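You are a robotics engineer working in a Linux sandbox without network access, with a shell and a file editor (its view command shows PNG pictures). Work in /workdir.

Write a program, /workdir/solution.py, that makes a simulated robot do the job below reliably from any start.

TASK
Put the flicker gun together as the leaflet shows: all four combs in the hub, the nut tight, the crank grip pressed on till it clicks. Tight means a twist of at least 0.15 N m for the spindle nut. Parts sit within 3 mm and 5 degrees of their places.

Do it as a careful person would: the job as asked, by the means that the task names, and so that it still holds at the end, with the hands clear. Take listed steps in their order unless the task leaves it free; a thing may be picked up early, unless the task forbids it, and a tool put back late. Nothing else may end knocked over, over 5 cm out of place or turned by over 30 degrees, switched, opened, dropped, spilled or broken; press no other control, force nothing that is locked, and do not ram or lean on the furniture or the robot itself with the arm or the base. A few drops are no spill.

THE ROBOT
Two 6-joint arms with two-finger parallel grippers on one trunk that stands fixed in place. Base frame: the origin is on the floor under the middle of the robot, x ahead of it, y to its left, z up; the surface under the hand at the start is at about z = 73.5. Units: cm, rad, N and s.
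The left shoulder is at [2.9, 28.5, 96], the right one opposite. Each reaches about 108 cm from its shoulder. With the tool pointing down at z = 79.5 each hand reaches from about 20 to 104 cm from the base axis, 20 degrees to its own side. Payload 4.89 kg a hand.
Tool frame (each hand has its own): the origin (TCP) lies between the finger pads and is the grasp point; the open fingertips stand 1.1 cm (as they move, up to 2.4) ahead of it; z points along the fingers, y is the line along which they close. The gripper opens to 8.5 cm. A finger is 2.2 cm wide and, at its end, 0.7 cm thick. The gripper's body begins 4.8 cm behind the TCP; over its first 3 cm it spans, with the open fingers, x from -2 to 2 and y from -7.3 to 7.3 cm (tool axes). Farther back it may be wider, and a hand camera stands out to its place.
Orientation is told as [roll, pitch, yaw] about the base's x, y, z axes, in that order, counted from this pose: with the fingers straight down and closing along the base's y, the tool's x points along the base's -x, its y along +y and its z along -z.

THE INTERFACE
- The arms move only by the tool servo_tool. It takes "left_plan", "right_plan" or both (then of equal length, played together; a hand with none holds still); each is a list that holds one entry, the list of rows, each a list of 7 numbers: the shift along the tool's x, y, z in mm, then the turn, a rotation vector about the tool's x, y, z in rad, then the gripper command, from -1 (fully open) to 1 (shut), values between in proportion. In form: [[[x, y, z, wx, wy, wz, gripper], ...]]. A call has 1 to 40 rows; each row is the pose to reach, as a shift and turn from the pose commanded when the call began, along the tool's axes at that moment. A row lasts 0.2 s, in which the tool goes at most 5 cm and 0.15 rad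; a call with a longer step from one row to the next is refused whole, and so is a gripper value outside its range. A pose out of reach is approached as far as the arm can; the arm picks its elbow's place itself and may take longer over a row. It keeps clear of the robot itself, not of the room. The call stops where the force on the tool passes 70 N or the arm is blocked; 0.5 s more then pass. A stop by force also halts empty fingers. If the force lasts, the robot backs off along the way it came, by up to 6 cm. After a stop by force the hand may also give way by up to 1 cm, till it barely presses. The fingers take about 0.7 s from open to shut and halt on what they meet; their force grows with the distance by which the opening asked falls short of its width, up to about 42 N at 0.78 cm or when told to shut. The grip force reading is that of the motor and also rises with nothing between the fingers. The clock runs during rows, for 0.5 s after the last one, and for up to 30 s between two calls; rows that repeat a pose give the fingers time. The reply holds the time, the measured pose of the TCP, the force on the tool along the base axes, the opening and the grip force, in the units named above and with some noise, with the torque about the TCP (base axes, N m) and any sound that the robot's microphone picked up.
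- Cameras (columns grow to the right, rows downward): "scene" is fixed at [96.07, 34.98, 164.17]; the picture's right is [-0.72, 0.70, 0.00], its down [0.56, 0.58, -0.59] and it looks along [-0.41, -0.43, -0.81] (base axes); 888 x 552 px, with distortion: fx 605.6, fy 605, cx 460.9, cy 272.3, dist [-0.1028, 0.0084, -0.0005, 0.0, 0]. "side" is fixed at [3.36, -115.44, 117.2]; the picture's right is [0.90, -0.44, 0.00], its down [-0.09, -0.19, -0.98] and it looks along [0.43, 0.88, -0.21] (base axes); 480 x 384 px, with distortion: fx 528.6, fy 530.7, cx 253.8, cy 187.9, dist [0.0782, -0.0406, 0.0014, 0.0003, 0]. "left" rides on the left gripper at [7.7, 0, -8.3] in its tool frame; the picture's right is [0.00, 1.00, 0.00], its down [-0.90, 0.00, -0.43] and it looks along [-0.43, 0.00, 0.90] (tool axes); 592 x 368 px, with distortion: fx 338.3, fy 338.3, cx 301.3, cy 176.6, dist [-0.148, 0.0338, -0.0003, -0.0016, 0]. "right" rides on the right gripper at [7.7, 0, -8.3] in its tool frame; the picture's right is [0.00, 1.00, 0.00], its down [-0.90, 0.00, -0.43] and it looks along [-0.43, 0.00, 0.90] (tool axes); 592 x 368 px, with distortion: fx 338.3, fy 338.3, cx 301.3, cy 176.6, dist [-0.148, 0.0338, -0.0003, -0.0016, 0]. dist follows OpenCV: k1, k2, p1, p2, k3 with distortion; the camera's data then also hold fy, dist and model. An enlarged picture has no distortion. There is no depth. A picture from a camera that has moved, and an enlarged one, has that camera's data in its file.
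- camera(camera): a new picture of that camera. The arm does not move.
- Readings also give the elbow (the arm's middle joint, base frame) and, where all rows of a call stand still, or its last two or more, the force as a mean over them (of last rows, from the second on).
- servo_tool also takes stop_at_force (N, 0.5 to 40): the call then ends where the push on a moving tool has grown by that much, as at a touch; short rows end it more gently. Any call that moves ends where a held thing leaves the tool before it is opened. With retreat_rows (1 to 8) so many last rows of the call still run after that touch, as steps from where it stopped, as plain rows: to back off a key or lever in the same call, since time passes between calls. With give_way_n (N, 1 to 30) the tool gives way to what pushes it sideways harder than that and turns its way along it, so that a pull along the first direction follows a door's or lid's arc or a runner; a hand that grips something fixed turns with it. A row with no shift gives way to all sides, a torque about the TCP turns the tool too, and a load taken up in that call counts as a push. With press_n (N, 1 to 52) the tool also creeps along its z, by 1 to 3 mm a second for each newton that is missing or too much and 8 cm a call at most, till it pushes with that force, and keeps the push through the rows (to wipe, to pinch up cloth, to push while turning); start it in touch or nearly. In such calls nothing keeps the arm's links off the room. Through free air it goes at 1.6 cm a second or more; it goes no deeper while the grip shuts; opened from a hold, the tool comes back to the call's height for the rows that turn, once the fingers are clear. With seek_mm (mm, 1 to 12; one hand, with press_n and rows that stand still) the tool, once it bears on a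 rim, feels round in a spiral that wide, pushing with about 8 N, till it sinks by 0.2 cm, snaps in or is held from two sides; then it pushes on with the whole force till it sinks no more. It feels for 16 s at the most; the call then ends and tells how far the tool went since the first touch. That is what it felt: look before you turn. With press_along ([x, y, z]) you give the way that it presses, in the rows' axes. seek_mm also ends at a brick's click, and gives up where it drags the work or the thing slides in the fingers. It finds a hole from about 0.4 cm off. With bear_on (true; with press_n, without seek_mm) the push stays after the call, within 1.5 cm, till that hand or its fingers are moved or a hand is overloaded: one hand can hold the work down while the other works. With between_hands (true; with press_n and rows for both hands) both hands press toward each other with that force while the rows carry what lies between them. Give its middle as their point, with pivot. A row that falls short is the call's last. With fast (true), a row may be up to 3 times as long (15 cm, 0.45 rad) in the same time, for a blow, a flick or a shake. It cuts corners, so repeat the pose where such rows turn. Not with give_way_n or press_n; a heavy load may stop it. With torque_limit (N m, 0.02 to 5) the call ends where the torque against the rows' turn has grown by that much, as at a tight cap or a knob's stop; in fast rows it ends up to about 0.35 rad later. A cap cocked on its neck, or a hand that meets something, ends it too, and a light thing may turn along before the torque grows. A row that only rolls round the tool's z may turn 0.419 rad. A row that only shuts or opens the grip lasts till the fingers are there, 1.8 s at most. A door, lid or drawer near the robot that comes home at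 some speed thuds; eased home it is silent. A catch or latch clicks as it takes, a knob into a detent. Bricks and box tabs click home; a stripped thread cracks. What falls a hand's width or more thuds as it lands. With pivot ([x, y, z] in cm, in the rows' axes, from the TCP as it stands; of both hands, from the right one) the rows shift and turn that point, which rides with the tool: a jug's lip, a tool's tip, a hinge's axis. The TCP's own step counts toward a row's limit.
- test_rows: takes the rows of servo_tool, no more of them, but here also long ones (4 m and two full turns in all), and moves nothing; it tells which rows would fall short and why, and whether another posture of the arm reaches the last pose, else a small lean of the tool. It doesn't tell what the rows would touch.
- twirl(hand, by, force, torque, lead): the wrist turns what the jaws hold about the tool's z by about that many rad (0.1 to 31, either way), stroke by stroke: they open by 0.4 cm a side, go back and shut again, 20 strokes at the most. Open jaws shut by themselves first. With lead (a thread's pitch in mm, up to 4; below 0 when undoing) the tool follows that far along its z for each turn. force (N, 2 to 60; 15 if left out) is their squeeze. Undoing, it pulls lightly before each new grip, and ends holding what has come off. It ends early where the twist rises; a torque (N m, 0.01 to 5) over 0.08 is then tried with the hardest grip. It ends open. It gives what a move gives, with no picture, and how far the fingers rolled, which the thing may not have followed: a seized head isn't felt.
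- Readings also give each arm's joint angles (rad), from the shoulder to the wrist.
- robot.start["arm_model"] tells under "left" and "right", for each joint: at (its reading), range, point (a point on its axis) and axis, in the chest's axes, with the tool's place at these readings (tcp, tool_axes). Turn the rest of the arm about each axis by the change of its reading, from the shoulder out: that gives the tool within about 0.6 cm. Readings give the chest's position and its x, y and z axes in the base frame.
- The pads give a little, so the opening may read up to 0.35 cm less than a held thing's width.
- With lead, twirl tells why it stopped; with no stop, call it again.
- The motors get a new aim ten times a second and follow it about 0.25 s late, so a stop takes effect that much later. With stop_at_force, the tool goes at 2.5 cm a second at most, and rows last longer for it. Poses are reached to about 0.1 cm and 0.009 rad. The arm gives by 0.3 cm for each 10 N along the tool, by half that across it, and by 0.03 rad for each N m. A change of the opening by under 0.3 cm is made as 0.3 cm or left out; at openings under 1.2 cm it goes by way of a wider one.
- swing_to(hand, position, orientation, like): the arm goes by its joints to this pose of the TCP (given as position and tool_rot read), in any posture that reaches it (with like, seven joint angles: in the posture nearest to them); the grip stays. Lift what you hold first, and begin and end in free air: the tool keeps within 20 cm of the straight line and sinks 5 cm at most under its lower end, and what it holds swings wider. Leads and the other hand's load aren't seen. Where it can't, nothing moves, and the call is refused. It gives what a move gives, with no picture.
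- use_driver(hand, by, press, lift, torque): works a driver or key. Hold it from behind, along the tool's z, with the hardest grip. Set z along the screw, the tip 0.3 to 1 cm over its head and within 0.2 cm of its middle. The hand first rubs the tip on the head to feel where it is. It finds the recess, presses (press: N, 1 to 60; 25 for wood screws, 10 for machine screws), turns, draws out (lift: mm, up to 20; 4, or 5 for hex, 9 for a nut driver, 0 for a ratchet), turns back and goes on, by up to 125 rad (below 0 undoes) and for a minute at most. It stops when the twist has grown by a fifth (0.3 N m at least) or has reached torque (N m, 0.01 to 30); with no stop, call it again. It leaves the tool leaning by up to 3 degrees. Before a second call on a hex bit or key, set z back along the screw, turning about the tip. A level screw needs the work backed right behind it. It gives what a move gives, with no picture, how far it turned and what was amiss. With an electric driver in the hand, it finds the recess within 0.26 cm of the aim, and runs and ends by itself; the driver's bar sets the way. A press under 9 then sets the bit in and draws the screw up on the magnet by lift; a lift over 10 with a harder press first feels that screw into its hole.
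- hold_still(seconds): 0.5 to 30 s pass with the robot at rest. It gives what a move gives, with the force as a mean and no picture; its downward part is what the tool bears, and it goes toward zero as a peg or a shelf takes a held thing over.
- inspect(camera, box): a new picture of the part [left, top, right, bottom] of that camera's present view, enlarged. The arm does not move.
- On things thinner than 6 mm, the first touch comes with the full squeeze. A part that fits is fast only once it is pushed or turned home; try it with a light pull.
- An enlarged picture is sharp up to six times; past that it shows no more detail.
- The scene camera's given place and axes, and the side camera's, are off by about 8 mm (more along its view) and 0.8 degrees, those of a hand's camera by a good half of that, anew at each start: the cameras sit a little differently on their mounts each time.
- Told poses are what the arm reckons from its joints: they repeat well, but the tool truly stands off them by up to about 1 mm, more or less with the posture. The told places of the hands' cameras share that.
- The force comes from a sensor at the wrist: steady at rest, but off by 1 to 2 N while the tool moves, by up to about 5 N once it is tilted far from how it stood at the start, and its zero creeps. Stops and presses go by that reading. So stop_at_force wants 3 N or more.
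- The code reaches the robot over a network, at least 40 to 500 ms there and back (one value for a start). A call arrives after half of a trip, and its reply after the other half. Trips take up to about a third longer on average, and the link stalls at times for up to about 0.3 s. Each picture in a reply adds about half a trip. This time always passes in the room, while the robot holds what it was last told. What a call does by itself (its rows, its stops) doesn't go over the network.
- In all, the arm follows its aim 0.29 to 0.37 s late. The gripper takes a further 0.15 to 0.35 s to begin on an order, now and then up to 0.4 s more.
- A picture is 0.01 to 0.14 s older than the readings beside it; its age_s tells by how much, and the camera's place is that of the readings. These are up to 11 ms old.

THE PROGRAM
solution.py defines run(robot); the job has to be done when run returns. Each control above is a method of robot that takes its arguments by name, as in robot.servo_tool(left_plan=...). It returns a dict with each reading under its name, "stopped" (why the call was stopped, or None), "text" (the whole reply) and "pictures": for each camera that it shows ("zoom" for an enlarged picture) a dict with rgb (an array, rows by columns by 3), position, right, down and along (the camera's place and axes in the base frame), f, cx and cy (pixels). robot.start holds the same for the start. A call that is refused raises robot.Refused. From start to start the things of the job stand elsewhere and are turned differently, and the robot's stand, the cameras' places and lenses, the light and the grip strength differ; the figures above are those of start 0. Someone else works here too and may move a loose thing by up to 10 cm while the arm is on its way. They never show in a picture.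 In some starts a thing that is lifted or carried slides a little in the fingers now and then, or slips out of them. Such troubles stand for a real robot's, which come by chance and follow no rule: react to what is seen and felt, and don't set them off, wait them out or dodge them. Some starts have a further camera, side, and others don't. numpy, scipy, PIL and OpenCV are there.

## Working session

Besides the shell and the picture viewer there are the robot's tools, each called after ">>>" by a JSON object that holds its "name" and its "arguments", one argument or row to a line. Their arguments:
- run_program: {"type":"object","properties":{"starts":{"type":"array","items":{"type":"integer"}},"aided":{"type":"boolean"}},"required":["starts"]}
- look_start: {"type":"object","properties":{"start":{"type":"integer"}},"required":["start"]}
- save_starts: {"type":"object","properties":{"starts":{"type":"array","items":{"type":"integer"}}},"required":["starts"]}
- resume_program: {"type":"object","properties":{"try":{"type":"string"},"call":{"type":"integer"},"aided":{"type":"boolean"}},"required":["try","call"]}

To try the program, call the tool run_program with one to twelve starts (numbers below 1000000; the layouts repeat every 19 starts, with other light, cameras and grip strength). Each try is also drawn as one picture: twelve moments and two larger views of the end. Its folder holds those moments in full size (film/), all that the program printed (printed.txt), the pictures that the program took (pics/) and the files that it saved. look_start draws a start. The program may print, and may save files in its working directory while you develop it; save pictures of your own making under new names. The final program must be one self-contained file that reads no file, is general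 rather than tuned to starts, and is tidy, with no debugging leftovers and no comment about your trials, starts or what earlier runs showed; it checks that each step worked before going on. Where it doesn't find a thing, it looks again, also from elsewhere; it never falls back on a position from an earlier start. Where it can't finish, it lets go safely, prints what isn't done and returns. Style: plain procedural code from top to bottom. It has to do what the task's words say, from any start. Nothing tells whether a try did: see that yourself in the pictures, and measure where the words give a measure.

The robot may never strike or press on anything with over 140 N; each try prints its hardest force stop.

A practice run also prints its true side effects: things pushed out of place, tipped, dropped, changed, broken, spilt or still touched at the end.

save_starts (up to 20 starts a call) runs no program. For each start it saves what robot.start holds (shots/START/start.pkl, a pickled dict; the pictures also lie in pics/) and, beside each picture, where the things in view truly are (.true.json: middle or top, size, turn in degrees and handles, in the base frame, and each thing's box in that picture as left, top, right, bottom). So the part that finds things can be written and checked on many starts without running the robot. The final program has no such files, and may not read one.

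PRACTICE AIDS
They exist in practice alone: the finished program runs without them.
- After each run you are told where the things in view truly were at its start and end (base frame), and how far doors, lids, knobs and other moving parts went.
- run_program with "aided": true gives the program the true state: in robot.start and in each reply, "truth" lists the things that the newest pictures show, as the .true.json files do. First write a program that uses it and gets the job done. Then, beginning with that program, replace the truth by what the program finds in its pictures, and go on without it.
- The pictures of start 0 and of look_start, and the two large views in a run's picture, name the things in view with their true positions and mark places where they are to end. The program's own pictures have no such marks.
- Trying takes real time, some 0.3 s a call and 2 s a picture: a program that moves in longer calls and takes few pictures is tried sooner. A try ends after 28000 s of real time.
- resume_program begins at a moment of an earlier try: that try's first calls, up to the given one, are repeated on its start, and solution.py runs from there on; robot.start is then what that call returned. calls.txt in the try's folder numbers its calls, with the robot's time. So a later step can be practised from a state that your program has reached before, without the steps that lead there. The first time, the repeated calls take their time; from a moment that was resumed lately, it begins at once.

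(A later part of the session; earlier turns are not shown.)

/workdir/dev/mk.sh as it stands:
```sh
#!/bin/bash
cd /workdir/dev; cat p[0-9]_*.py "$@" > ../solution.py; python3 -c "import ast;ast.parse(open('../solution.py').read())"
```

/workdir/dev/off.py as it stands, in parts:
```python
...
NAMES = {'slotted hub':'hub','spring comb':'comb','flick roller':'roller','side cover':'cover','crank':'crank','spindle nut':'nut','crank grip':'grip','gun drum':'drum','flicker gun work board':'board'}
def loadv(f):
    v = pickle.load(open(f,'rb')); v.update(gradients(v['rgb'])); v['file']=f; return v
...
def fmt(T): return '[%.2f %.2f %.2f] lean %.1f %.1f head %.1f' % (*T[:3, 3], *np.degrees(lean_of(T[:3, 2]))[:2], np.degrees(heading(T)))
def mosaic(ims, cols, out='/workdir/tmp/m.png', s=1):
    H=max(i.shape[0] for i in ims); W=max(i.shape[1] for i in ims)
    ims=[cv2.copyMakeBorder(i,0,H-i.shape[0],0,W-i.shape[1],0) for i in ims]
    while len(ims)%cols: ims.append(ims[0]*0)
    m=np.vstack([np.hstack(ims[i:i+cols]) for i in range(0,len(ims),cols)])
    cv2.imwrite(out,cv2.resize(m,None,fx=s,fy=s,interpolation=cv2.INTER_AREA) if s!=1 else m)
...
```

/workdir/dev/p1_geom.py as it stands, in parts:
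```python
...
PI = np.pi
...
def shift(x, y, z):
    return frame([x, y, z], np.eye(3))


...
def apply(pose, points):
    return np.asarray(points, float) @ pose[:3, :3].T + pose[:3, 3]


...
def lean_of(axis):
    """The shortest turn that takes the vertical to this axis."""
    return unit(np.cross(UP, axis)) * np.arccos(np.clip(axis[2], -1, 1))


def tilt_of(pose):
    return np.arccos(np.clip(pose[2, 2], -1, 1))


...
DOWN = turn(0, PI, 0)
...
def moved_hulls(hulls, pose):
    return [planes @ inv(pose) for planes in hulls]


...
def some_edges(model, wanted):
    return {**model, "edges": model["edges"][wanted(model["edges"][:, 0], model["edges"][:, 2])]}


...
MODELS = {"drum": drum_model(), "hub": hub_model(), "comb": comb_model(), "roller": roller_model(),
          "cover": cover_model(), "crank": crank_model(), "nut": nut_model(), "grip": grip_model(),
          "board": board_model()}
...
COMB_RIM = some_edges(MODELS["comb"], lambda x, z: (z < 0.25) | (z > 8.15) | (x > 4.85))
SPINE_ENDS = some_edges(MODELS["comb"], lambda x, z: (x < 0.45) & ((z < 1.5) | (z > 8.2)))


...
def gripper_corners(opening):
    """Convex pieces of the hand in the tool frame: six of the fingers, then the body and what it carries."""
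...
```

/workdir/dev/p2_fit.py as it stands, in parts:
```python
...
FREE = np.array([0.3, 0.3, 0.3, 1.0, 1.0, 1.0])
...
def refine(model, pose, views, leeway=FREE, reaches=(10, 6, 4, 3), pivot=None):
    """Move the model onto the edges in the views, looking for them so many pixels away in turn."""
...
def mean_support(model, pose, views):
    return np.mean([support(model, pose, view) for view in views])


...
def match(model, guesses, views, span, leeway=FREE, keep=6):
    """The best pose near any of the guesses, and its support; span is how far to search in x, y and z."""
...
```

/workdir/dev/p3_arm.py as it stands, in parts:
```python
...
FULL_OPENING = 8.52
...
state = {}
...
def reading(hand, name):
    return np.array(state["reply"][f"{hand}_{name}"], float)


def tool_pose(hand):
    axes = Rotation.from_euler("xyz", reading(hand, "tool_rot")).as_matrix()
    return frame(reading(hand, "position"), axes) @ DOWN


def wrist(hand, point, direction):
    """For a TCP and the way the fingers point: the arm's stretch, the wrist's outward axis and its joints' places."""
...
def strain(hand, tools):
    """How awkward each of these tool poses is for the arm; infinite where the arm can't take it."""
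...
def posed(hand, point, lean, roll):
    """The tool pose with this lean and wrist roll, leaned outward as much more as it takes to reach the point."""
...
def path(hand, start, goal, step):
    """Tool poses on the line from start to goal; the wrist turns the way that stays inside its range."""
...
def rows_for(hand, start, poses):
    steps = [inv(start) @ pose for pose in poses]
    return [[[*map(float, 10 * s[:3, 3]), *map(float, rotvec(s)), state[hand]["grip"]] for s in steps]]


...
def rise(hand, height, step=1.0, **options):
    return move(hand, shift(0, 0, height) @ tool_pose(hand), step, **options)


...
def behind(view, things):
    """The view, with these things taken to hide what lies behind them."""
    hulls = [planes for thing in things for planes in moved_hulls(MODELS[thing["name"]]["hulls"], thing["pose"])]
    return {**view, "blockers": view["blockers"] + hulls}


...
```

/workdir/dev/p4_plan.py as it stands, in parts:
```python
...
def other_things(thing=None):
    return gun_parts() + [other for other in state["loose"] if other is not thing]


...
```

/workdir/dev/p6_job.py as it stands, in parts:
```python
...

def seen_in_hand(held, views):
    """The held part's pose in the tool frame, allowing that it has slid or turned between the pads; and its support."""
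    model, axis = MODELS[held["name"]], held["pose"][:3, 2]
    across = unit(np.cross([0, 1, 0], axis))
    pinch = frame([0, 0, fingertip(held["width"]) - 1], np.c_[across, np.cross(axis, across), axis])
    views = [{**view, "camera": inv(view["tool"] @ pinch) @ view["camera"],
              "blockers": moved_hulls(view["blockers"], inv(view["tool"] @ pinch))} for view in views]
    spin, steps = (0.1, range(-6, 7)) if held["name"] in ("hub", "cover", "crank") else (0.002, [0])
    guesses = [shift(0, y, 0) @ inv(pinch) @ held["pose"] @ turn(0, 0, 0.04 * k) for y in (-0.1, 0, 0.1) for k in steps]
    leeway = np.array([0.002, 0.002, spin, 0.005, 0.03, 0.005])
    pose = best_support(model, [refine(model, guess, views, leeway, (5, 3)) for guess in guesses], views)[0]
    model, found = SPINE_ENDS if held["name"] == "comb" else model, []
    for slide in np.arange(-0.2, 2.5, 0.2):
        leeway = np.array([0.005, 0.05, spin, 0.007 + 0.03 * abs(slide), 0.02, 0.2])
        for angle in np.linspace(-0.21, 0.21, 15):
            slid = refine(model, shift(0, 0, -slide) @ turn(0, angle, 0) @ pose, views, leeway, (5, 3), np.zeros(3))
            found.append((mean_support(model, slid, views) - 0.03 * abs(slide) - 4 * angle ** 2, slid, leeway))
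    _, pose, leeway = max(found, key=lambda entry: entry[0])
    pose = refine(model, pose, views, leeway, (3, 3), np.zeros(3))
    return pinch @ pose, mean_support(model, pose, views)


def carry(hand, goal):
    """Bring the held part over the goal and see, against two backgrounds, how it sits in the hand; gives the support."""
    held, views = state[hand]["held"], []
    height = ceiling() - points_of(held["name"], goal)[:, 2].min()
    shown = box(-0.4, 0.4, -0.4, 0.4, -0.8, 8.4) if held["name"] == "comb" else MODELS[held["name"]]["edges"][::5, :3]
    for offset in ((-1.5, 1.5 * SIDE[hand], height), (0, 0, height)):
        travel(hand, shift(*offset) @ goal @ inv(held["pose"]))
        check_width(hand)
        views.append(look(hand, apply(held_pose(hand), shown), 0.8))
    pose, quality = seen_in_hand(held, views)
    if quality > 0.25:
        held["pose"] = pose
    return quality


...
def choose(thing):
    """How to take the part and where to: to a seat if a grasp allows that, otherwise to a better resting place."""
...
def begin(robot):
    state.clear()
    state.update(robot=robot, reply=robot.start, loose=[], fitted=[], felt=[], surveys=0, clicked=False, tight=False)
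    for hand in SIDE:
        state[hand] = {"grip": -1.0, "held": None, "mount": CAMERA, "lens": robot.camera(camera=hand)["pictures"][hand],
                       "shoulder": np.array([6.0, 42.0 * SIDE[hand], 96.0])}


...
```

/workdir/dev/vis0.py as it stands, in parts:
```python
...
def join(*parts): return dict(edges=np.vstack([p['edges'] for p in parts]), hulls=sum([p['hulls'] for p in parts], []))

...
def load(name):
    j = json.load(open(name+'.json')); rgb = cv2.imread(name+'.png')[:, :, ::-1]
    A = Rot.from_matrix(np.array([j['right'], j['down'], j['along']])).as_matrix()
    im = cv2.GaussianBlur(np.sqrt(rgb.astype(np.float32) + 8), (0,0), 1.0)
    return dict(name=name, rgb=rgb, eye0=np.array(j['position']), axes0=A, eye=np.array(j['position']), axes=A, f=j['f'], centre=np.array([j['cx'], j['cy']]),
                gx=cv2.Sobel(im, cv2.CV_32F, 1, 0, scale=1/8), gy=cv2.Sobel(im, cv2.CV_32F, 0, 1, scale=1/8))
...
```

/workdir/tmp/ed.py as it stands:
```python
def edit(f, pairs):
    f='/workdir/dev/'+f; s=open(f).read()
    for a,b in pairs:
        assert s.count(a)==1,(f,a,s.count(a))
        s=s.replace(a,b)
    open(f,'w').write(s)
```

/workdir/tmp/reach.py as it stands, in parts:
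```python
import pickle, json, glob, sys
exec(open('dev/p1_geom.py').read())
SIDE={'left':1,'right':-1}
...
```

```bash
cd /workdir; grep -n -A14 "== grip" runs/013_start40/log.txt | cut -c1-330; ls runs/013_start40/*grip*
```

```text
160:[1180|1416|c424] == grip
161-[1180|1417|c424]    plan direct right grip cost 4.6 grasp [-1.27 -0.03 4.71] lean 1.3 -51.5 head -178.5 | pick tilt 46 str 26.4 roll 1.12 | put tilt 52 str 74.8 roll 1.16 cpu 0.1
162-[1199|1429|c429]    inspect_gun gun q 0.80 change [-0.03 -0.13 -0.13] lean 0.0 0.0 head -0.7 v115
163-[1199|1432|c429]    inspect_gun gun q 0.75 change [-0.03 -0.13 -0.12] lean -0.0 -0.0 head -0.6 v115
164-[1215|1440|c435]    take grip q 0.86 change [0.02 0.01 0.02] lean 0.0 -0.5 head 0.9 v117
165-[1226|1446|c439]    take grip q 0.84 change [-0.00 -0.07 -0.01] lean -0.1 -0.0 head 0.0 v118
166-[1232|1449|c441]    lower True [ 44.09 -25.88  76.75] F [1.1 2.1 1.7] w 4.68
167-[1234|1450|c442] TROUBLE a finger met something beside the grip < take<place_part<install<assemble<run
168-[1270|1475|c462]    find_gun gun q 0.63 change [0.10 0.11 0.18] lean 0.0 -0.0 head 0.9 v123
169-[1270|1479|c462]    find_gun gun q 0.57 change [0.10 0.11 0.18] lean -0.0 -0.0 head 1.0 v123
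170-[1291|1493|c467]    inspect_gun gun q 0.79 change [-0.12 -0.11 -0.18] lean 0.0 0.0 head -0.9 v129
171-[1291|1494|c467]    inspect_gun gun q 0.71 change [-0.12 -0.11 -0.18] lean 0.0 0.0 head -0.9 v129
172-[1291|1495|c467]    measured grip q 0.17 [-0.00 0.00 -0.00] lean 0.0 -0.1 head 0.0 [([45.4, -27.9, 75.2], -125.0, 97)]
173-[1291|1495|c467]    survey board q 0.53 change [0.13 -0.09 -0.00] lean 0.0 0.0 head 0.2 v127
174-[1308|1505|c473]    search grip q 0.85 at [ 45.3 -27.6  75.9] centre [ 45.34 -27.97  75.17] tilt 98 true [([45.4, -27.9, 75.2], -125.0, 97)] v131
runs/013_start40/v114_grip_inspect_gun.jpg
runs/013_start40/v114_grip_inspect_gun.pkl
runs/013_start40/v115_grip_inspect_gun.jpg
runs/013_start40/v115_grip_inspect_gun.pkl
runs/013_start40/v116_grip_take.jpg
runs/013_start40/v116_grip_take.pkl
runs/013_start40/v117_grip_take.jpg
runs/013_start40/v117_grip_take.pkl
runs/013_start40/v118_grip_take.jpg
runs/013_start40/v118_grip_take.pkl
```

```bash
cd /workdir; cat > tmp/a.py <<'E'
exec(open('dev/off.py').read())
d='runs/013_start40/'
ims=[cv2.imread(d+f) for f in ('v116_grip_take.jpg','v117_grip_take.jpg','v118_grip_take.jpg')]
g=sorted(glob.glob(d+'v13[01]*.jpg'))
ims+=[cv2.imread(f) for f in g[:1]]
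mosaic(ims,2)
E
python3 tmp/a.py; sed -n 438,445p runs/013_start40/calls.txt | cut -c1-300; ls runs/013_start40/film
```

```text
438 1226.2 s servo_tool
439 1226.5 s inspect
440 1228.9 s servo_tool
441 1231.7 s servo_tool
442 1233.7 s servo_tool
443 1235.5 s servo_tool
444 1239.7 s servo_tool
445 1240.0 s inspect
00_0s.png
01_42s.png
02_116s.png
03_174s.png
04_253s.png
05_357s.png
06_562s.png
07_794s.png
08_987s.png
09_1226s.png
10_1522s.png
11_1690s.png
```

View /workdir/tmp/m.png

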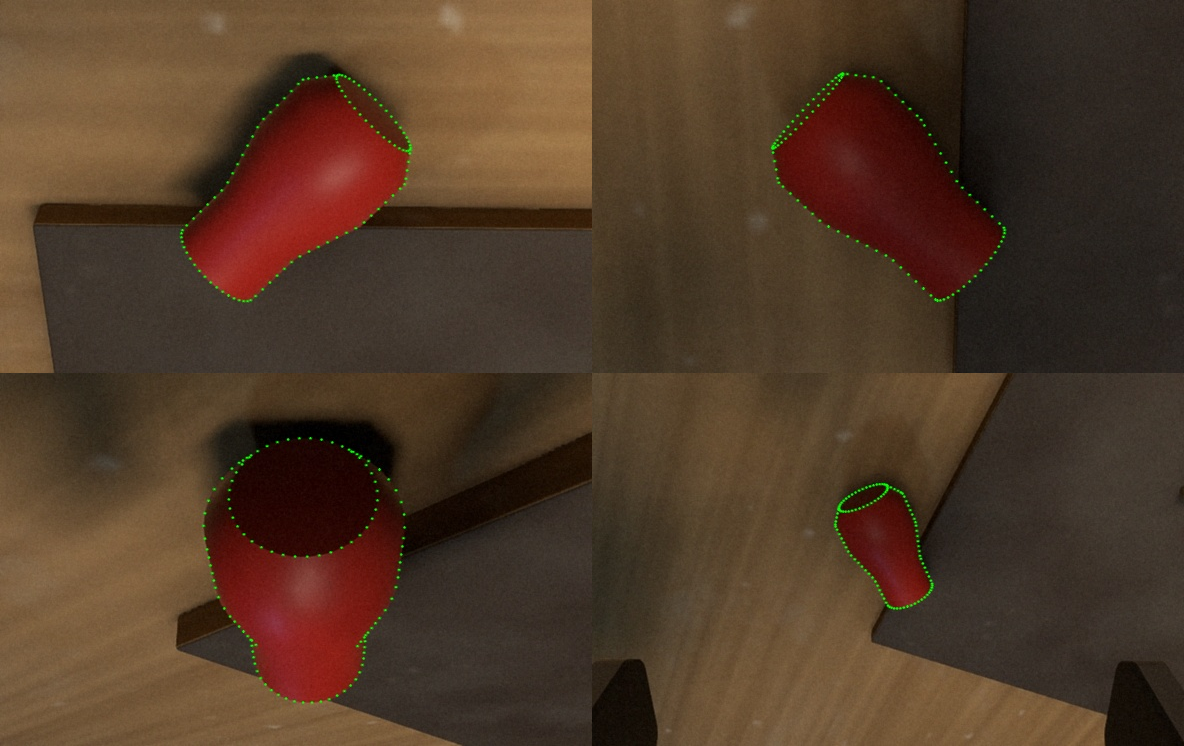

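```bash
cd /workdir; cat > tmp/a.py <<'E'
exec(open('dev/off.py').read())
d='runs/013_start40/'
v=loadv(d+'v118_grip_take.pkl'); print(fmt(v['tool']@DOWN), v['tool'])
st=pickle.load(open(d+'state_c424.pkl','rb')); state.update(st)
th=[t for t in st['loose'] if t['name']=='grip'][0]; print(fmt(th['pose']))
ch=choose(th); g=ch['pose']@ch['grasp']; print(g, wrist('right',g[:3,3],g[:3,2]))
print(apply(g,np.vstack(gripper_corners(4.7)))[:,2].min())
E
python3 tmp/a.py
```

```text
[43.59 -26.30 81.19] lean -32.8 -32.1 head -44.2 [[-5.04469793e-01  7.02733441e-01  5.01673139e-01  4.35883045e+01]
 [ 4.80906276e-01  7.11240771e-01 -5.12704319e-01 -2.62984242e+01]
 [-7.17104861e-01 -1.73860807e-02 -6.96748407e-01  8.11886957e+01]
 [ 0.00000000e+00  0.00000000e+00  0.00000000e+00  1.00000000e+00]]
[47.10 -29.66 75.53] lean -68.4 -70.1 head 134.2
[[-4.94132205e-01  6.98023094e-01  5.18263567e-01  4.36321036e+01]
 [ 4.81675203e-01  7.16075248e-01 -5.05198217e-01 -2.62837355e+01]
 [-7.23755735e-01 -2.02354489e-16 -6.90056256e-01  7.61411541e+01]
 [ 0.00000000e+00  0.00000000e+00  0.00000000e+00  1.00000000e+00]] (np.float64(26.36616408261653), array([0.84385688, 0.43318145, 0.31663764]), array([[ 28.77105707, -30.31081475,  89.67413907],
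       [ 22.65155642, -18.38975306,  89.67413907],
       [ 31.09012526, -14.0579386 ,  92.84051547]]))
73.83499946369754
```

View /workdir/runs/013_start40/film/09_1226s.png

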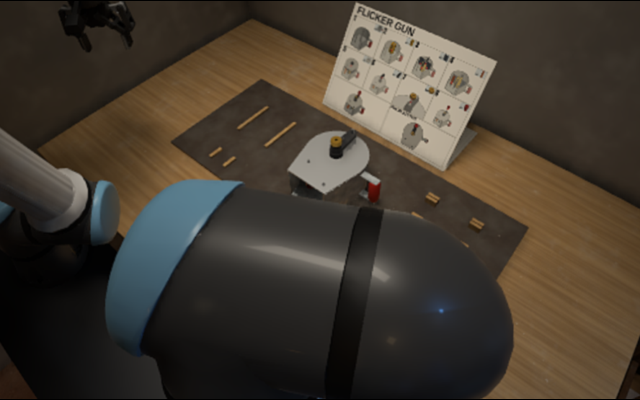

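```bash
cd /workdir; grep -n "hold q\|check_seat" runs/013_start48/log.txt | sed -n 3,8p | cut -c1-260; cat > tmp/a.py <<'E'
exec(open('dev/off.py').read())
d='runs/013_start48/'
fs=sorted(glob.glob(d+'v*comb_carry.jpg'))[:6]
print(fs)
mosaic([cv2.imread(f) for f in fs],2)
E
python3 tmp/a.py
```

```text
39:[357|322|c154]    hold q 0.65 [0.26 -0.01 -0.23] lean 0.1 -2.1 head 0.0 w 0.2 believed [74.38  0.61 93.51] [([74.1, 0.8, 93.6], 0.0, 0)] v056 cpu 1
40:[357|324|c155]    check_seat gun q 0.81 change [-0.02 0.01 0.00] lean 0.0 -0.0 head -0.0 v057
55:[436|435|c205]    hold q 0.63 [0.02 0.01 0.02] lean 0.2 -0.1 head 0.0 w 0.2 believed [74.16  0.71 93.65] [([73.9, 0.9, 93.8], 0.0, 3)] v059 cpu 2
56:[436|438|c206]    check_seat gun q 0.80 change [-0.00 0.00 0.00] lean 0.0 -0.0 head 0.0 v060
71:[512|543|c254]    hold q 0.66 [-0.36 0.00 -0.14] lean 0.2 3.0 head 0.0 w 0.2 believed [74.15  0.75 93.38] [([74.0, 0.9, 93.7], 0.0, 3)] v062 cpu 1
72:[512|546|c255]    check_seat gun q 0.80 change [0.02 0.01 0.00] lean 0.0 0.0 head -0.0 v063
['runs/013_start48/v055_comb_carry.jpg', 'runs/013_start48/v056_comb_carry.jpg', 'runs/013_start48/v058_comb_carry.jpg', 'runs/013_start48/v059_comb_carry.jpg', 'runs/013_start48/v061_comb_carry.jpg', 'runs/013_start48/v062_comb_carry.jpg']
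```

View /workdir/tmp/m.png

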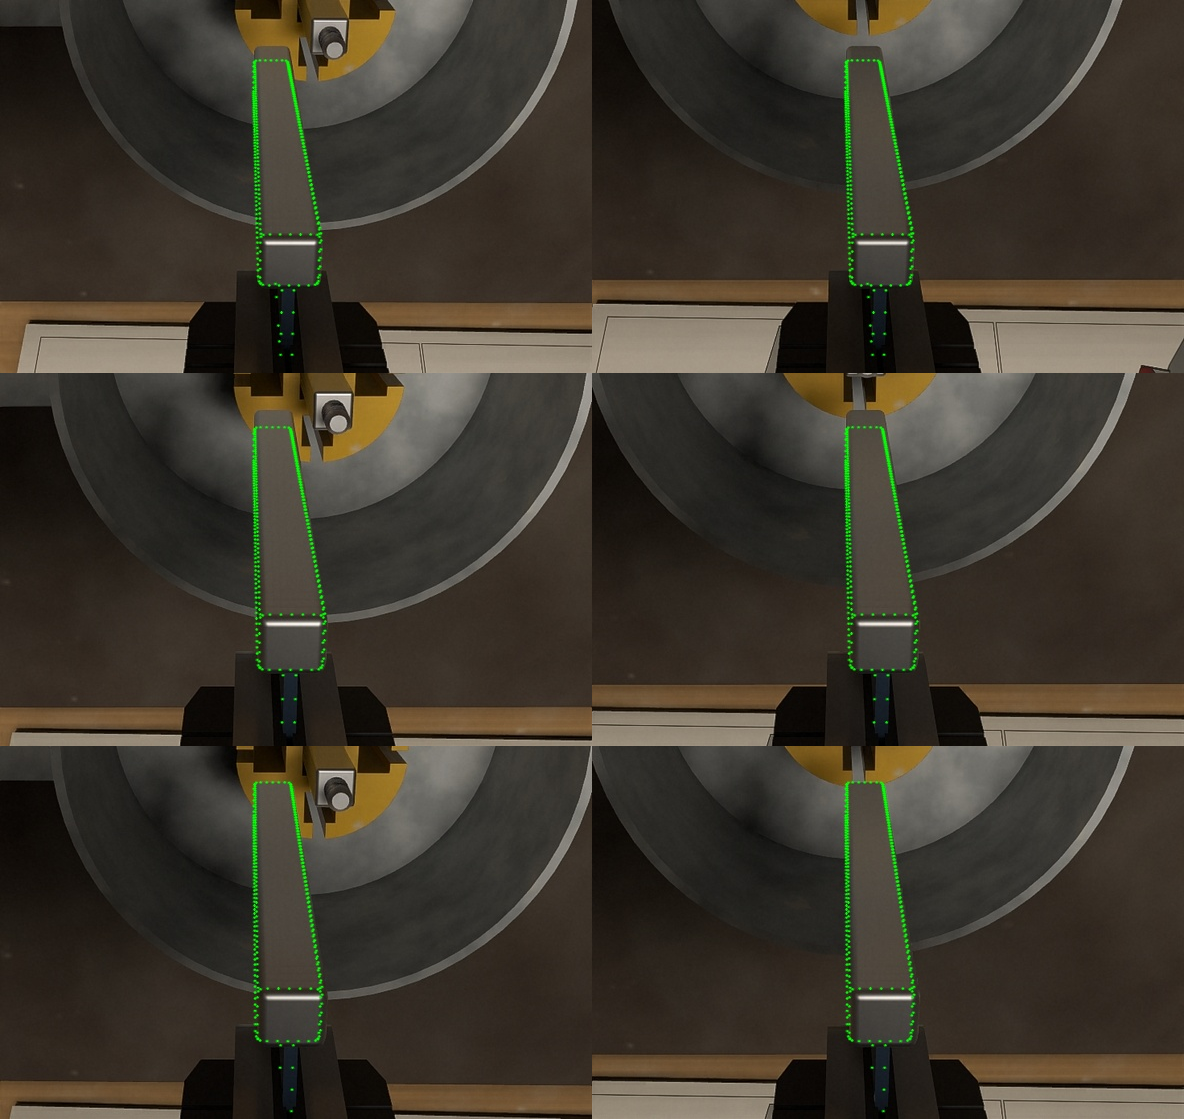

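```bash
cd /workdir; cat > tmp/a.py <<'E'
exec(open('dev/off.py').read())
d='runs/013_start48/'
vs=[loadv(d+f) for f in ('v055_comb_carry.pkl','v056_comb_carry.pkl')]
ims=[cv2.resize(v['rgb'][20:110,220:340,::-1],None,fx=5,fy=5,interpolation=cv2.INTER_CUBIC) for v in vs]
ims=[np.clip(i*1.8,0,255).astype(np.uint8) for i in ims]
mosaic(ims,2)
print([v['noise'] for v in vs])
held=vs[0]['held']
for k in (1,2,3,5):
    w=[{**v,'noise':v['noise']*k} for v in vs]
    pose,q=seen_in_hand(held,w); print(k,q,fmt(inv(held['pose'])@pose))
E
python3 tmp/a.py
```

```text
[0.023467177525162697, 0.022060027346014977]
1 0.6530788240894576 [0.26 -0.01 -0.23] lean 0.1 -2.1 head 0.0
2 0.6166339731309025 [0.10 -0.01 -0.26] lean 0.0 -0.9 head 0.0
3 0.5968900396842098 [-0.07 -0.00 -0.30] lean 0.0 0.5 head -0.0
5 0.5246010354634865 [-0.07 0.01 -0.30] lean 0.1 0.5 head 0.0
```

View /workdir/tmp/m.png

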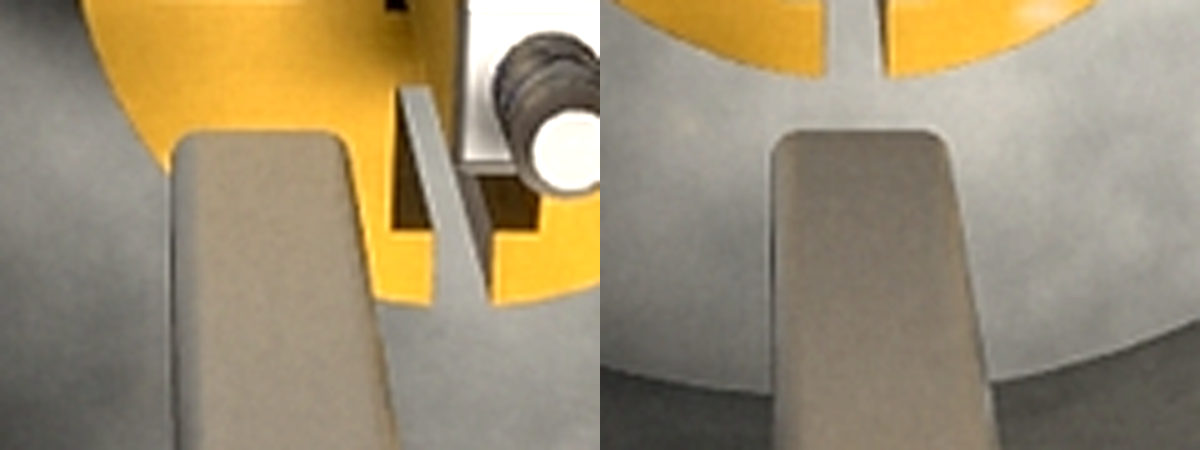

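```bash
cd /workdir; cp -r dev tmp/dev_013; cat > tmp/e.py <<'E'
exec(open('tmp/ed.py').read())
edit('p1_geom.py',[('''SPINE_ENDS = some_edges(MODELS["comb"], lambda x, z: (x < 0.45) & ((z < 1.5) | (z > 8.2)))
''','''SPINE_FOOT = some_edges(MODELS["comb"], lambda x, z: (x < 0.45) & (z < 1.5))
SPINE_ENDS = some_edges(MODELS["comb"], lambda x, z: (x < 0.45) & ((z < 1.5) | (z > 8.2)))
''')])
edit('p6_job.py',[('''    model, found = SPINE_ENDS if held["name"] == "comb" else model, []
''','''    (model, foot), found = (SPINE_ENDS, SPINE_FOOT) if held["name"] == "comb" else (model, None), []
'''),
('''            found.append((mean_support(model, slid, views) - 0.03 * abs(slide) - 4 * angle ** 2, slid, leeway))
''','''            quality = mean_support(model, slid, views) + (0.5 * mean_support(foot, slid, views) if foot else 0)
            found.append((quality - 0.03 * abs(slide) - 4 * angle ** 2, slid, leeway))
''')])
E
python3 tmp/e.py
cat > tmp/a.py <<'E'
exec(open('dev/off.py').read())
new=seen_in_hand
src=open('tmp/dev_013/p6_job.py').read(); i=src.index('def seen_in_hand'); exec(src[i:src.index('def carry')]); old=seen_in_hand
def inhand(v): return {**v,'camera':inv(v['tool'])@v['camera'],'blockers':moved_hulls(v['blockers'],inv(v['tool']))}
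for d in sorted(glob.glob('runs/01[23]_*'))[int(sys.argv[1])::2]:
    fs=sorted(glob.glob(d+'/v*comb_carry.pkl'))
    for a,b in zip(fs,fs[1:]):
        na,nb=[int(os.path.basename(f)[1:4]) for f in (a,b)]
        if nb!=na+1 or not os.path.exists(b[:-3]+'jpg'): continue
        vs=[loadv(a),loadv(b)]; held=vs[0]['held']
        if held['name']!='comb': continue
        t=min([t for t in vs[1]['truth'] if NAMES.get(t['name'])=='comb'] or [{'centre':[0,0,0],'tilt':-1}],key=lambda t:-t['centre'][2]) 
        out=[]
        for f in (old,new):
            pose,q=f(held,vs); c=inv(held['pose'])@pose
            out.append((q,mean_support(SPINE_FOOT,pose,[inhand(v) for v in vs]),c[0,3],c[2,3],np.degrees(lean_of(c[:3,2]))[1],np.degrees(tilt_of(vs[1]['tool']@pose))))
        if abs(out[0][2]-out[1][2])>0.04 or out[1][1]<0.6: print(d[5:],na,held['width'],' | '.join('q%.2f foot%.2f x%.2f z%.2f a%.1f tilt%.1f'%o for o in out),'true tilt',t['tilt'])
        else: print('.',end='')
E
(python3 tmp/a.py 0 > tmp/o0.txt &  python3 tmp/a.py 1 > tmp/o1.txt; wait); cat tmp/o0.txt tmp/o1.txt
```

```text
..................................................................013_start48 55 0.2 q0.65 foot0.37 x0.26 z-0.23 a-2.1 tilt2.1 | q0.65 foot0.84 x-0.07 z-0.30 a0.5 tilt0.7 true tilt 0
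013_start48 58 0.2 q0.63 foot0.37 x0.02 z0.02 a-0.1 tilt0.1 | q0.65 foot0.77 x-0.37 z0.04 a3.1 tilt3.2 true tilt 3
....
```

```bash
cd /workdir; grep -n -B4 -A8 "TROUBLE the comb isn't" runs/013_start42/log.txt | cut -c1-220; cat > tmp/a.py <<'E'
exec(open('dev/off.py').read())
d='runs/013_start42/'
L=open(d+'log.txt').read().splitlines()
i=[k for k,l in enumerate(L) if "comb isn't seen" in l][0]
ns=[int(l.split()[-1][1:]) for l in L[i-4:i+8] if 'inspect_gun' in l]
ns=sorted(set(ns)); fs=[glob.glob(d+'v%03d*_part.jpg'%k)[0] for n in ns for k in (n-1,n)]; print(fs)
mosaic([cv2.imread(f) for f in fs],2)
E
python3 tmp/a.py
```

```text
101-[762|738|c342]    lower True [0.08 0.07 -0.07] lean 0.5 -1.0 head 1.7 F [ 0.4 -0.3  1.1] w 0.21
102-[777|752|c349]    inspect_gun gun q 0.74 change [0.01 -0.07 0.03] lean -0.0 0.0 head 0.0 v107
103-[777|753|c349]    inspect_gun gun q 0.64 change [0.01 -0.07 0.02] lean 0.0 -0.0 head -0.0 v107
104-[777|754|c349]    measured comb q 0.25 [0.01 -0.12 -0.01] lean -0.6 -0.1 head 2.7 [([84.3, 11.2, 78.9], 3.0, 0)]
105:[777|754|c349] TROUBLE the comb isn't seen to be down on its seat < install<assemble<run<_run_code<_run_module_as_main
106-[812|788|c368]    find_gun gun q 0.63 change [0.04 -0.05 0.04] lean 0.0 -0.0 head 0.2 v116
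107-[812|790|c368]    find_gun gun q 0.58 change [0.03 -0.04 0.05] lean 0.0 -0.0 head 0.1 v116
108-[830|805|c373]    inspect_gun gun q 0.71 change [-0.01 0.01 -0.06] lean 0.0 -0.0 head -0.1 v118
109-[830|808|c373]    inspect_gun gun q 0.63 change [-0.01 0.01 -0.06] lean 0.0 -0.0 head -0.1 v118
110-[830|810|c373]    measured comb q 0.19 [0.01 0.08 7.81] lean 0.5 -0.1 head -1.3 [([84.3, 11.2, 78.9], 3.0, 0)]
111-[830|812|c373]    measured comb q 0.47 [0.01 -0.15 -0.00] lean -0.9 -0.2 head 3.0 [([84.3, 11.2, 78.9], 3.0, 0)]
112-[830|812|c373]    survey board q 0.53 change [0.07 0.26 -0.00] lean 0.0 -0.0 head 0.0 v116
113-[851|828|c380]    search cover q 0.90 at [84.9 35.8 75.1] centre [85.68 36.2  76.11] tilt 0 true [([85.6, 36.2, 76.0], -76.0, 0)] v120
['runs/013_start42/v106_comb_inspect_gun_part.jpg', 'runs/013_start42/v107_comb_inspect_gun_part.jpg', 'runs/013_start42/v117_survey_inspect_gun_part.jpg', 'runs/013_start42/v118_survey_inspect_gun_part.jpg']
```

View /workdir/tmp/m.png

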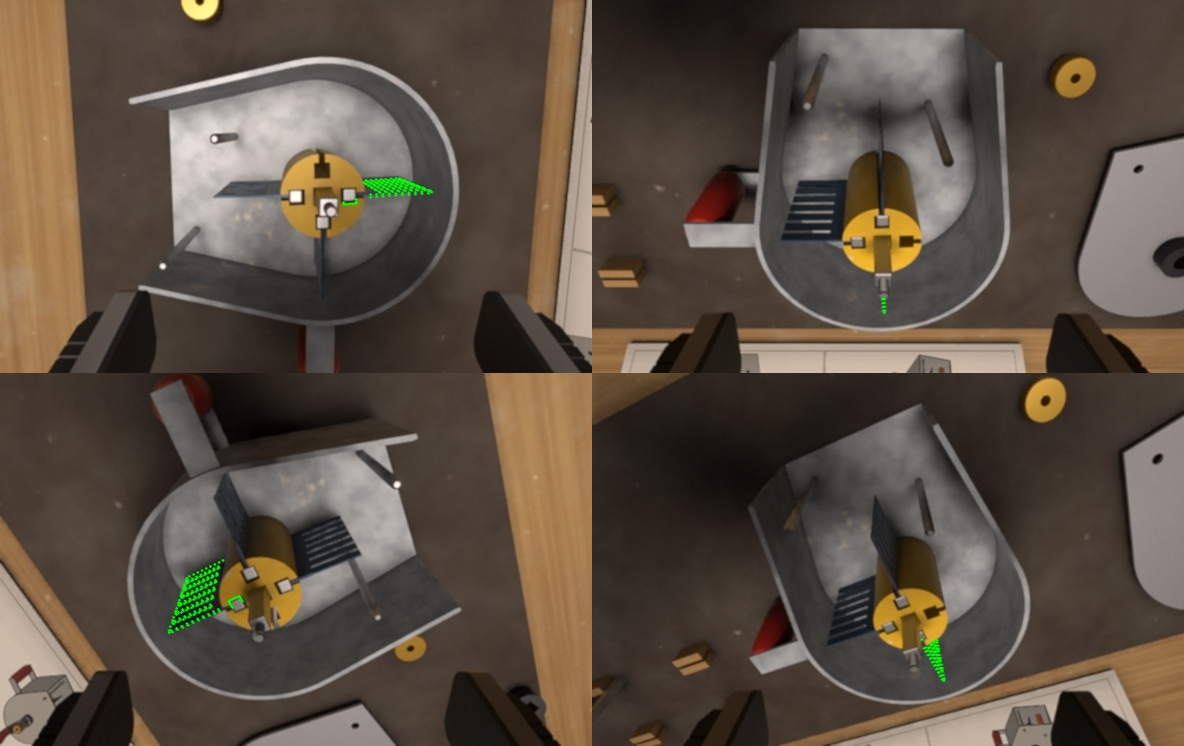

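```bash
cd /workdir; cat > tmp/head.py <<'E'
import pickle,glob,sys,numpy as np
NAMES = {'slotted hub':'hub','spring comb':'comb','flick roller':'roller','side cover':'cover','crank':'crank','spindle nut':'nut','crank grip':'grip','gun drum':'drum'}
w=lambda a:(a+45)%90-45
for d in sys.argv[1:]:
    out=[]
    for tag in ('hub','comb','roller','crank','grip'):
        fs=sorted(glob.glob(d+'/v*_%s_inspect_gun.pkl'%tag))
        if not fs: continue
        for f in (fs[1::2] if tag=='comb' else fs[-1:]):
            T=pickle.load(open(f,'rb'))['truth']; dr=[t for t in T if NAMES.get(t['name'])=='drum'][0]
            near=[t for t in T if np.hypot(*(np.array(t['centre'])-dr['centre'])[:2])<9 and NAMES.get(t['name']) in (('hub','comb') if tag in('hub','comb','roller') else ('crank','cover'))]
            out.append(tag[0]+':'+','.join('%d'%w(t['yaw']-dr['yaw']) for t in near))
    print(d[5:].ljust(12),'drum',dr['yaw'],' '.join(out))
E
python3 tmp/head.py runs/01[23]_*; python3 - <<'E'
import pickle,glob
print(pickle.load(open(sorted(glob.glob('/workdir/runs/013_start44/v*roller_inspect_gun.pkl'))[-1],'rb'))['truth'][:3])
E
```

```text
012_start14  drum -90.0 h:0 c:1,1 c:1,2,1 c:1,3,1,1 c:1,2,3,1,1 r:1,2,2,1,1 c:0,0 g:0,0
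012_start15  drum -90.0 h:1 c:1,0 c:1,1,1 c:1,1,1,1 c:1,1,1,1,1 r:1,1,1,1,1 c:0,0 g:0,0
012_start2   drum -90.0 h:0 c:0,-1 c:-1,0,0 c:0,-1,0,0 c:0,-1,-1,0,0 r:0,-1,-1,0,0 c:0,0 g:0,0
013_start38  drum -90.0 h:0 c:0,0 c:-1,0,0 c:-1,0,-1,-1 c:-1,-1,-1,-1,-1 r:-1,-1,-1,-1,-1 c:0,1 g:0,0
013_start39  drum -90.0 h:0 c:0,0 c:0,0,0 c:0,-1,0,0 c:0,0,-1,0,0 r:0,0,-1,0,0 c:0,0 g:0,0
013_start40  drum -90.0 h:-1 c:-1,-1 c:-1,-1,-1 c:-1,-1,-1,-1 c:-1,-1,-2,-1,-1 r:-1,-1,-2,-1,-1 c:0,1 g:0,0
013_start41  drum -90.0 h:0 c:1,0 c:1,0,1 c:1,1,0,1 c:1,1,1,0,1 r:1,1,1,1,1 c:0,0 g:0,-1
013_start42  drum -90.0 h:1 c:1,1 c:1,1,1 c:2,3,1,1 c:2,2,2,2 c:2,2,2,2,2 r:2,2,2,2,2 c:0,0 g:0,0
013_start43  drum -91.0 h:-1 c:-1,0 c:-1,-1,0 c:0,0,0,0 c:0,0,0,0,0 r:0,0,0,0,0 c:0,0 g:0,-1
013_start44  drum -90.0 h:0 c:1,-1 c:1,-1,-1 c:1,-1,0,0 c:3,-1,0,1,0 r:3,0,1,1,1 c:0,0 g:0,0
013_start45  drum -91.0 h:0 c:0,0 c:-1,-1,0 c:-1,-1,-1,-1 c:-1,-1,-1,-1,-1 r:-2,-2,-2,-2,-2 c:0,0 g:0,0
013_start46  drum -90.0 h:0 c:0,-1 c:0,0,0 c:0,0,0,0 c:0,-2,0,0,0 r:0,-1,0,0,0 c:0,0 g:0,-1
013_start47  drum -90.0 h:-1 c:0,0 c:0,0 c:0,0 c:0,0,0 c:-1,0,-1,-1 c:-1,0,-1,-1 c:-1,0,-1,-1 c:-1,0,-1,-1 c:-1,0,-1,-1 c:-1,0,-1,-1 c:-1,0,-1,-1 c:-1,0,-1,-1 c:0,0,0,0,0 r:0,0,0,0,-1 c:0,0 g:0,0
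013_start48  drum -90.0 h:0 c:0,0 c:0,0,0 c:0,0,0,0 c:0,0,0,0,0 r:0,0,0,0,0 c:0,0 g:0,0
013_start49  drum -90.0 h:0 c:1,1 c:1,0,1 c:1,1,1,1 c:1,0,1,1,1 r:1,0,1,1,1 c:0,0 g:0,0
[{'name': 'slotted hub', 'centre': [75.5, 0.8, 78.9], 'size': [4.9, 4.9, 8.4], 'yaw': -177.0, 'tilt': 0, 'foot_top_z': [74.7, 83.1]}, {'name': 'spring comb', 'centre': [75.6, -3.0, 78.9], 'size': [5.3, 0.8, 8.4], 'yaw': -90.0, 'tilt': 1, 'foot_top_z': [74.6, 83.1]}, {'name': 'spring comb', 'centre': [71.8, 0.7, 78.9], 'size': [5.3, 0.8, 8.4], 'yaw': -179.0, 'tilt': 1, 'foot_top_z': [74.6, 83.1]}]
```

```bash
cd /workdir; cat > dev/t5.py <<'E'

import pickle
def run(robot):
    begin(robot); hand='right'; out=[]
    start=tool_pose(hand)
    g=shift(0,0,-5)@start
    r=robot.test_rows(right_plan=rows_for(hand,start,[shift(0,0,-d)@start for d in (1,2,3,4,5)])); print(r['text'][:600]); print([k for k in r])
    rng=np.random.default_rng(0)
    while len(out)<220:
        p=np.array([rng.uniform(34,56),rng.uniform(-50,15),76.0]); a=rng.uniform(-PI,PI); t=rng.uniform(0,1.08)
        g=posed(hand,p,t*np.array([np.cos(a),np.sin(a),0]),rng.uniform(-2.9,2.9))
        if not np.isfinite(strain(hand,g)): continue
        s,_,j=wrist(hand,g[:3,3],g[:3,2])
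        if s>42 and j[1:,0].min()>26: continue
        above=shift(0,0,15)@g
        ps=path(hand,start,above,10)[:-1][-34:]+[above,shift(0,0,5)@g,g]
        try: r=robot.test_rows(right_plan=rows_for(hand,start,ps))['text']
        except robot.Refused as e: r='REFUSED '+str(e)
        out.append((g,len(ps),r))
    pickle.dump(out,open('reach.pkl','wb'))
E
dev/mk.sh t5.py
```

```text
(no output)
```

>>> {"name": "resume_program", "arguments": {
  "try": "013_start40",
  "call": 439,
  "aided": true
}}

```text
start 40: the program ran to its end; ended at 1299 s after 223 calls; force stops 0; side effects: none; picture: runs/014_start40/film.png
truly, at the start (base frame, cm): slotted hub middle [58.7, -11.5, 78.6], turned -48.0 degrees; spring comb middle [67.0, -11.8, 78.5], turned -90.0 degrees; spring comb middle [67.0, -23.8, 78.5], turned -90.0 degrees; spring comb middle [74.5, -11.8, 78.5], turned -90.0 degrees; spring comb middle [74.5, -23.8, 78.5], turned -90.0 degrees; flick roller middle [56.0, -21.0, 78.6], turned -90.0 degrees; side cover middle [70.8, 45.0, 76.0], turned 15.0 degrees; crank middle [49.3, 49.1, 75.5], turned -139.0 degrees; spindle nut middle [54.5, 24.7, 75.2], turned -144.0 degrees; crank grip middle [45.4, -27.9, 75.2], turned -124.0 degrees; gun drum middle [63.9, 8.4, 81.1], turned -90.0 degrees; flicker gun work board middle [65.0, 11.0, 74.9], turned -90.0 degrees; leaflet middle [95.4, 12.1, 86.8], turned -91.0 degrees
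truly, at the end (base frame, cm): slotted hub middle [65.6, 11.1, 78.9], turned -1.0 degrees; spring comb middle [65.6, 7.3, 78.9], turned -91.0 degrees; spring comb middle [61.9, 11.2, 78.9], turned 179.0 degrees; spring comb middle [69.4, 11.1, 78.9], turned -1.0 degrees; spring comb middle [65.7, 14.9, 78.9], turned 89.0 degrees; flick roller middle [59.4, 14.6, 78.9], turned 0.0 degrees; side cover middle [64.0, 11.2, 84.1], turned -90.0 degrees; crank middle [68.5, 11.2, 86.1], turned 0.0 degrees; spindle nut middle [65.6, 11.2, 87.6], turned 44.0 degrees; crank grip middle [45.4, -27.9, 75.2], turned -125.0 degrees; gun drum middle [64.0, 8.6, 81.1], turned -90.0 degrees; flicker gun work board middle [65.0, 11.0, 74.9], turned -90.0 degrees
every row is in reach
['stopped', 'text', 'every row is in reach', 'truth', 'pictures']
```

```bash
cd /workdir; cat > tmp/a.py <<'E'
exec(open('dev/off.py').read())
state['right']={'shoulder':np.array([6.0,-42,96])}
R=pickle.load(open('runs/014_start40/reach.pkl','rb'))
import collections
print(collections.Counter(r[:22] for _,_,r in R))
for g,n,r in R:
    s,_,j=wrist('right',g[:3,3],g[:3,2])
    if 'every row' not in r: print(n,'s%.0f'%s,j.round(0).tolist(),r[:170].replace('\n',' '))
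ok=np.array([[wrist('right',g[:3,3],g[:3,2])[0],*wrist('right',g[:3,3],g[:3,2])[2][1]] for g,n,r in R if 'every' in r]); print(np.sort(ok[:,0])[:20].round(0))
E
python3 tmp/a.py | head -40 | cut -c1-300
```

```text
Counter({'every row is in reach': 199, 'right hand would fall ': 21})
34 s32 [[37.0, -34.0, 102.0], [34.0, -21.0, 102.0], [43.0, -19.0, 99.0]] right hand would fall short: row 27, 28, 29, 30, 31, 32, 33, 34 (row 27: joint 6 at its end (1 is at the shoulder); short by 0.2 cm and 1.623 rad; another posture of the 
28 s36 [[42.0, -42.0, 100.0], [42.0, -28.0, 100.0], [52.0, -28.0, 98.0]] right hand would fall short: row 26, 27, 28 (row 26: joint 6 at its end (1 is at the shoulder); short by 0.1 cm and 1.152 rad; another posture of the arm reaches the last
33 s30 [[31.0, -26.0, 95.0], [23.0, -14.0, 95.0], [31.0, -9.0, 93.0]] right hand would fall short: row 25, 26, 27, 28, 29, 30, 31, 32, 33 (row 25: joint 6 at its end (1 is at the shoulder); short by 0.3 cm and 1.484 rad; another posture of 
36 s35 [[35.0, -24.0, 97.0], [28.0, -12.0, 97.0], [36.0, -7.0, 98.0]] right hand would fall short: row 26, 27, 28, 29, 30, 31, 32, 33, 34, 35, 36 (row 26: joint 6 at its end (1 is at the shoulder); short by 0.2 cm and 1.414 rad; another pos
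30 s39 [[44.0, -34.0, 98.0], [41.0, -21.0, 98.0], [51.0, -19.0, 99.0]] right hand would fall short: row 26, 27, 28, 29, 30 (row 26: joint 6 at its end (1 is at the shoulder); short by 0.2 cm and 1.274 rad; another posture of the arm reaches 
35 s34 [[39.0, -32.0, 101.0], [35.0, -19.0, 101.0], [44.0, -16.0, 100.0]] right hand would fall short: row 28, 29, 30, 31, 32, 33, 34, 35 (row 28: joint 6 at its end (1 is at the shoulder); short by 0.3 cm and 1.484 rad; another posture of the 
31 s36 [[36.0, -24.0, 101.0], [30.0, -13.0, 101.0], [38.0, -7.0, 100.0]] right hand would fall short: row 28, 29, 30, 31 (row 28: joint 6 at its end (1 is at the shoulder); short by 0.3 cm and 1.71 rad; another posture of the arm reaches the l
31 s26 [[30.0, -33.0, 93.0], [25.0, -20.0, 93.0], [34.0, -17.0, 97.0]] right hand would fall short: row 26, 27, 28, 29, 30, 31 (row 26: joint 6 at its end (1 is at the shoulder); short by 0.2 cm and 1.134 rad; another posture of the arm reac
13 s26 [[26.0, -32.0, 84.0], [20.0, -20.0, 84.0], [26.0, -17.0, 91.0]] right hand would fall short: row 13 (row 13: the arm would meet the robot's body; short by 0.6 cm and 0.0 rad; no clear posture reaches the last pose from here; it does w
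34 s33 [[28.0, -19.0, 86.0], [18.0, -10.0, 86.0], [23.0, -5.0, 92.0]] right hand would fall short: row 26, 27, 28, 29, 30, 31, 32, 33, 34 (row 26: joint 6 at its end (1 is at the shoulder); short by 0.3 cm and 1.292 rad; no clear posture re
34 s46 [[34.0, -5.0, 96.0], [23.0, 3.0, 96.0], [29.0, 11.0, 97.0]] right hand would fall short: row 27, 28, 29, 30, 31, 32, 33, 34 (row 27: joint 6 at its end (1 is at the shoulder); short by 0.4 cm and 1.763 rad; another posture of the 
31 s35 [[39.0, -32.0, 97.0], [35.0, -19.0, 97.0], [45.0, -16.0, 99.0]] right hand would fall short: row 25, 26, 27, 28, 29, 30, 31 (row 25: joint 6 at its end (1 is at the shoulder); short by 0.2 cm and 1.274 rad; another posture of the arm 
28 s23 [[28.0, -38.0, 97.0], [26.0, -25.0, 97.0], [36.0, -24.0, 99.0]] right hand would fall short: row 26, 27, 28 (row 26: joint 6 at its end (1 is at the shoulder); short by 0.3 cm and 1.082 rad; another posture of the arm reaches the last
33 s32 [[29.0, -20.0, 90.0], [19.0, -10.0, 90.0], [25.0, -4.0, 96.0]] right hand would fall short: row 26, 27, 28, 29, 30, 31, 32, 33 (row 26: joint 6 at its end (1 is at the shoulder); short by 0.4 cm and 1.431 rad; another posture of the 
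31 s37 [[35.0, -20.0, 101.0], [27.0, -9.0, 101.0], [34.0, -3.0, 100.0]] right hand would fall short: row 27, 28, 29, 30, 31 (row 27: joint 6 at its end (1 is at the shoulder); short by 0.4 cm and 1.85 rad; another posture of the arm reaches t
36 s35 [[34.0, -23.0, 100.0], [27.0, -12.0, 100.0], [35.0, -6.0, 100.0]] right hand would fall short: row 26, 27, 28, 29, 30, 31, 32, 33, 34, 35, 36 (row 26: joint 6 at its end (1 is at the shoulder); short by 0.4 cm and 1.676 rad; another pos
28 s23 [[29.0, -43.0, 98.0], [29.0, -30.0, 98.0], [39.0, -30.0, 99.0]] right hand would fall short: row 25, 26, 27, 28 (row 25: joint 6 at its end (1 is at the shoulder); short by 0.1 cm and 1.012 rad; another posture of the arm reaches the 
36 s32 [[30.0, -21.0, 96.0], [21.0, -11.0, 96.0], [29.0, -5.0, 98.0]] right hand would fall short: row 26, 27, 28, 29, 30, 31, 32, 33, 34, 35, 36 (row 26: joint 6 at its end (1 is at the shoulder); short by 0.3 cm and 1.484 rad; another pos
30 s31 [[31.0, -24.0, 89.0], [23.0, -13.0, 89.0], [30.0, -9.0, 95.0]] right hand would fall short: row 28, 29, 30 (row 28: joint 6 at its end (1 is at the shoulder); short by 0.5 cm and 1.326 rad; another posture of the arm reaches the last
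34 s25 [[30.0, -38.0, 101.0], [28.0, -25.0, 101.0], [37.0, -23.0, 100.0]] right hand would fall short: row 26, 27, 28, 29, 30, 31, 32, 33, 34 (row 26: joint 6 at its end (1 is at the shoulder); short by 0.2 cm and 1.466 rad; another posture of 
29 s18 [[24.0, -46.0, 96.0], [27.0, -32.0, 96.0], [36.0, -34.0, 96.0]] right hand would fall short: row 26 (row 26: the arm would meet the robot's body; short by 0.7 cm and 4.503 rad; another posture of the arm reaches the last pose)
[18. 18. 18. 19. 20. 20. 20. 21. 21. 21. 21. 22. 22. 22. 22. 22. 23. 23.
 23. 23.]
```

```bash
cd /workdir; cat > tmp/a.py <<'E'
exec(open('dev/off.py').read())
d='runs/013_start40/'
st=pickle.load(open(d+'state_c424.pkl','rb')); state.update(st)
th=[t for t in st['loose'] if t['name']=='grip'][0]
ch=choose(th); grasp=ch['grasp']; model=MODELS['grip']
vs=[loadv(d+f) for f in ('v116_grip_take.pkl','v117_grip_take.pkl','v118_grip_take.pkl')]
o=other_things(th)
views=[behind(v,o+[{"name":"board","pose":state["board"]}]) for v in vs[:2]]
pose,q=match(model,[ch['pose']],views,(0.6,0.6,0.3),FREE*[.3,.3,.3,1,1,1]); print(fmt(pose@grasp@DOWN),q)
pose=refine(model,pose,views+[behind(vs[2],o)],FREE,(6,4,3)); print(fmt(pose@grasp@DOWN))
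E
python3 tmp/a.py
cat > dev/t5.py <<'E'

def run(robot):
    begin(robot); hand='right'; state[hand]['grip']=1-2*4.7/FULL_OPENING
    def show(): print(reading(hand,'position'),reading(hand,'tool_rot'),reading(hand,'ft_force'),reading(hand,'joint angles'),state['reply']['stopped'])
    show()
    for k in range(5):
        rise(hand,-0.9,stop_at_force=5); show()
E
dev/mk.sh t5.py
```

```text
[43.64 -26.26 76.16] lean -32.7 -32.3 head -44.0 0.8605421140290961
[44.06 -25.87 76.05] lean -48.2 -17.6 head -37.8
```

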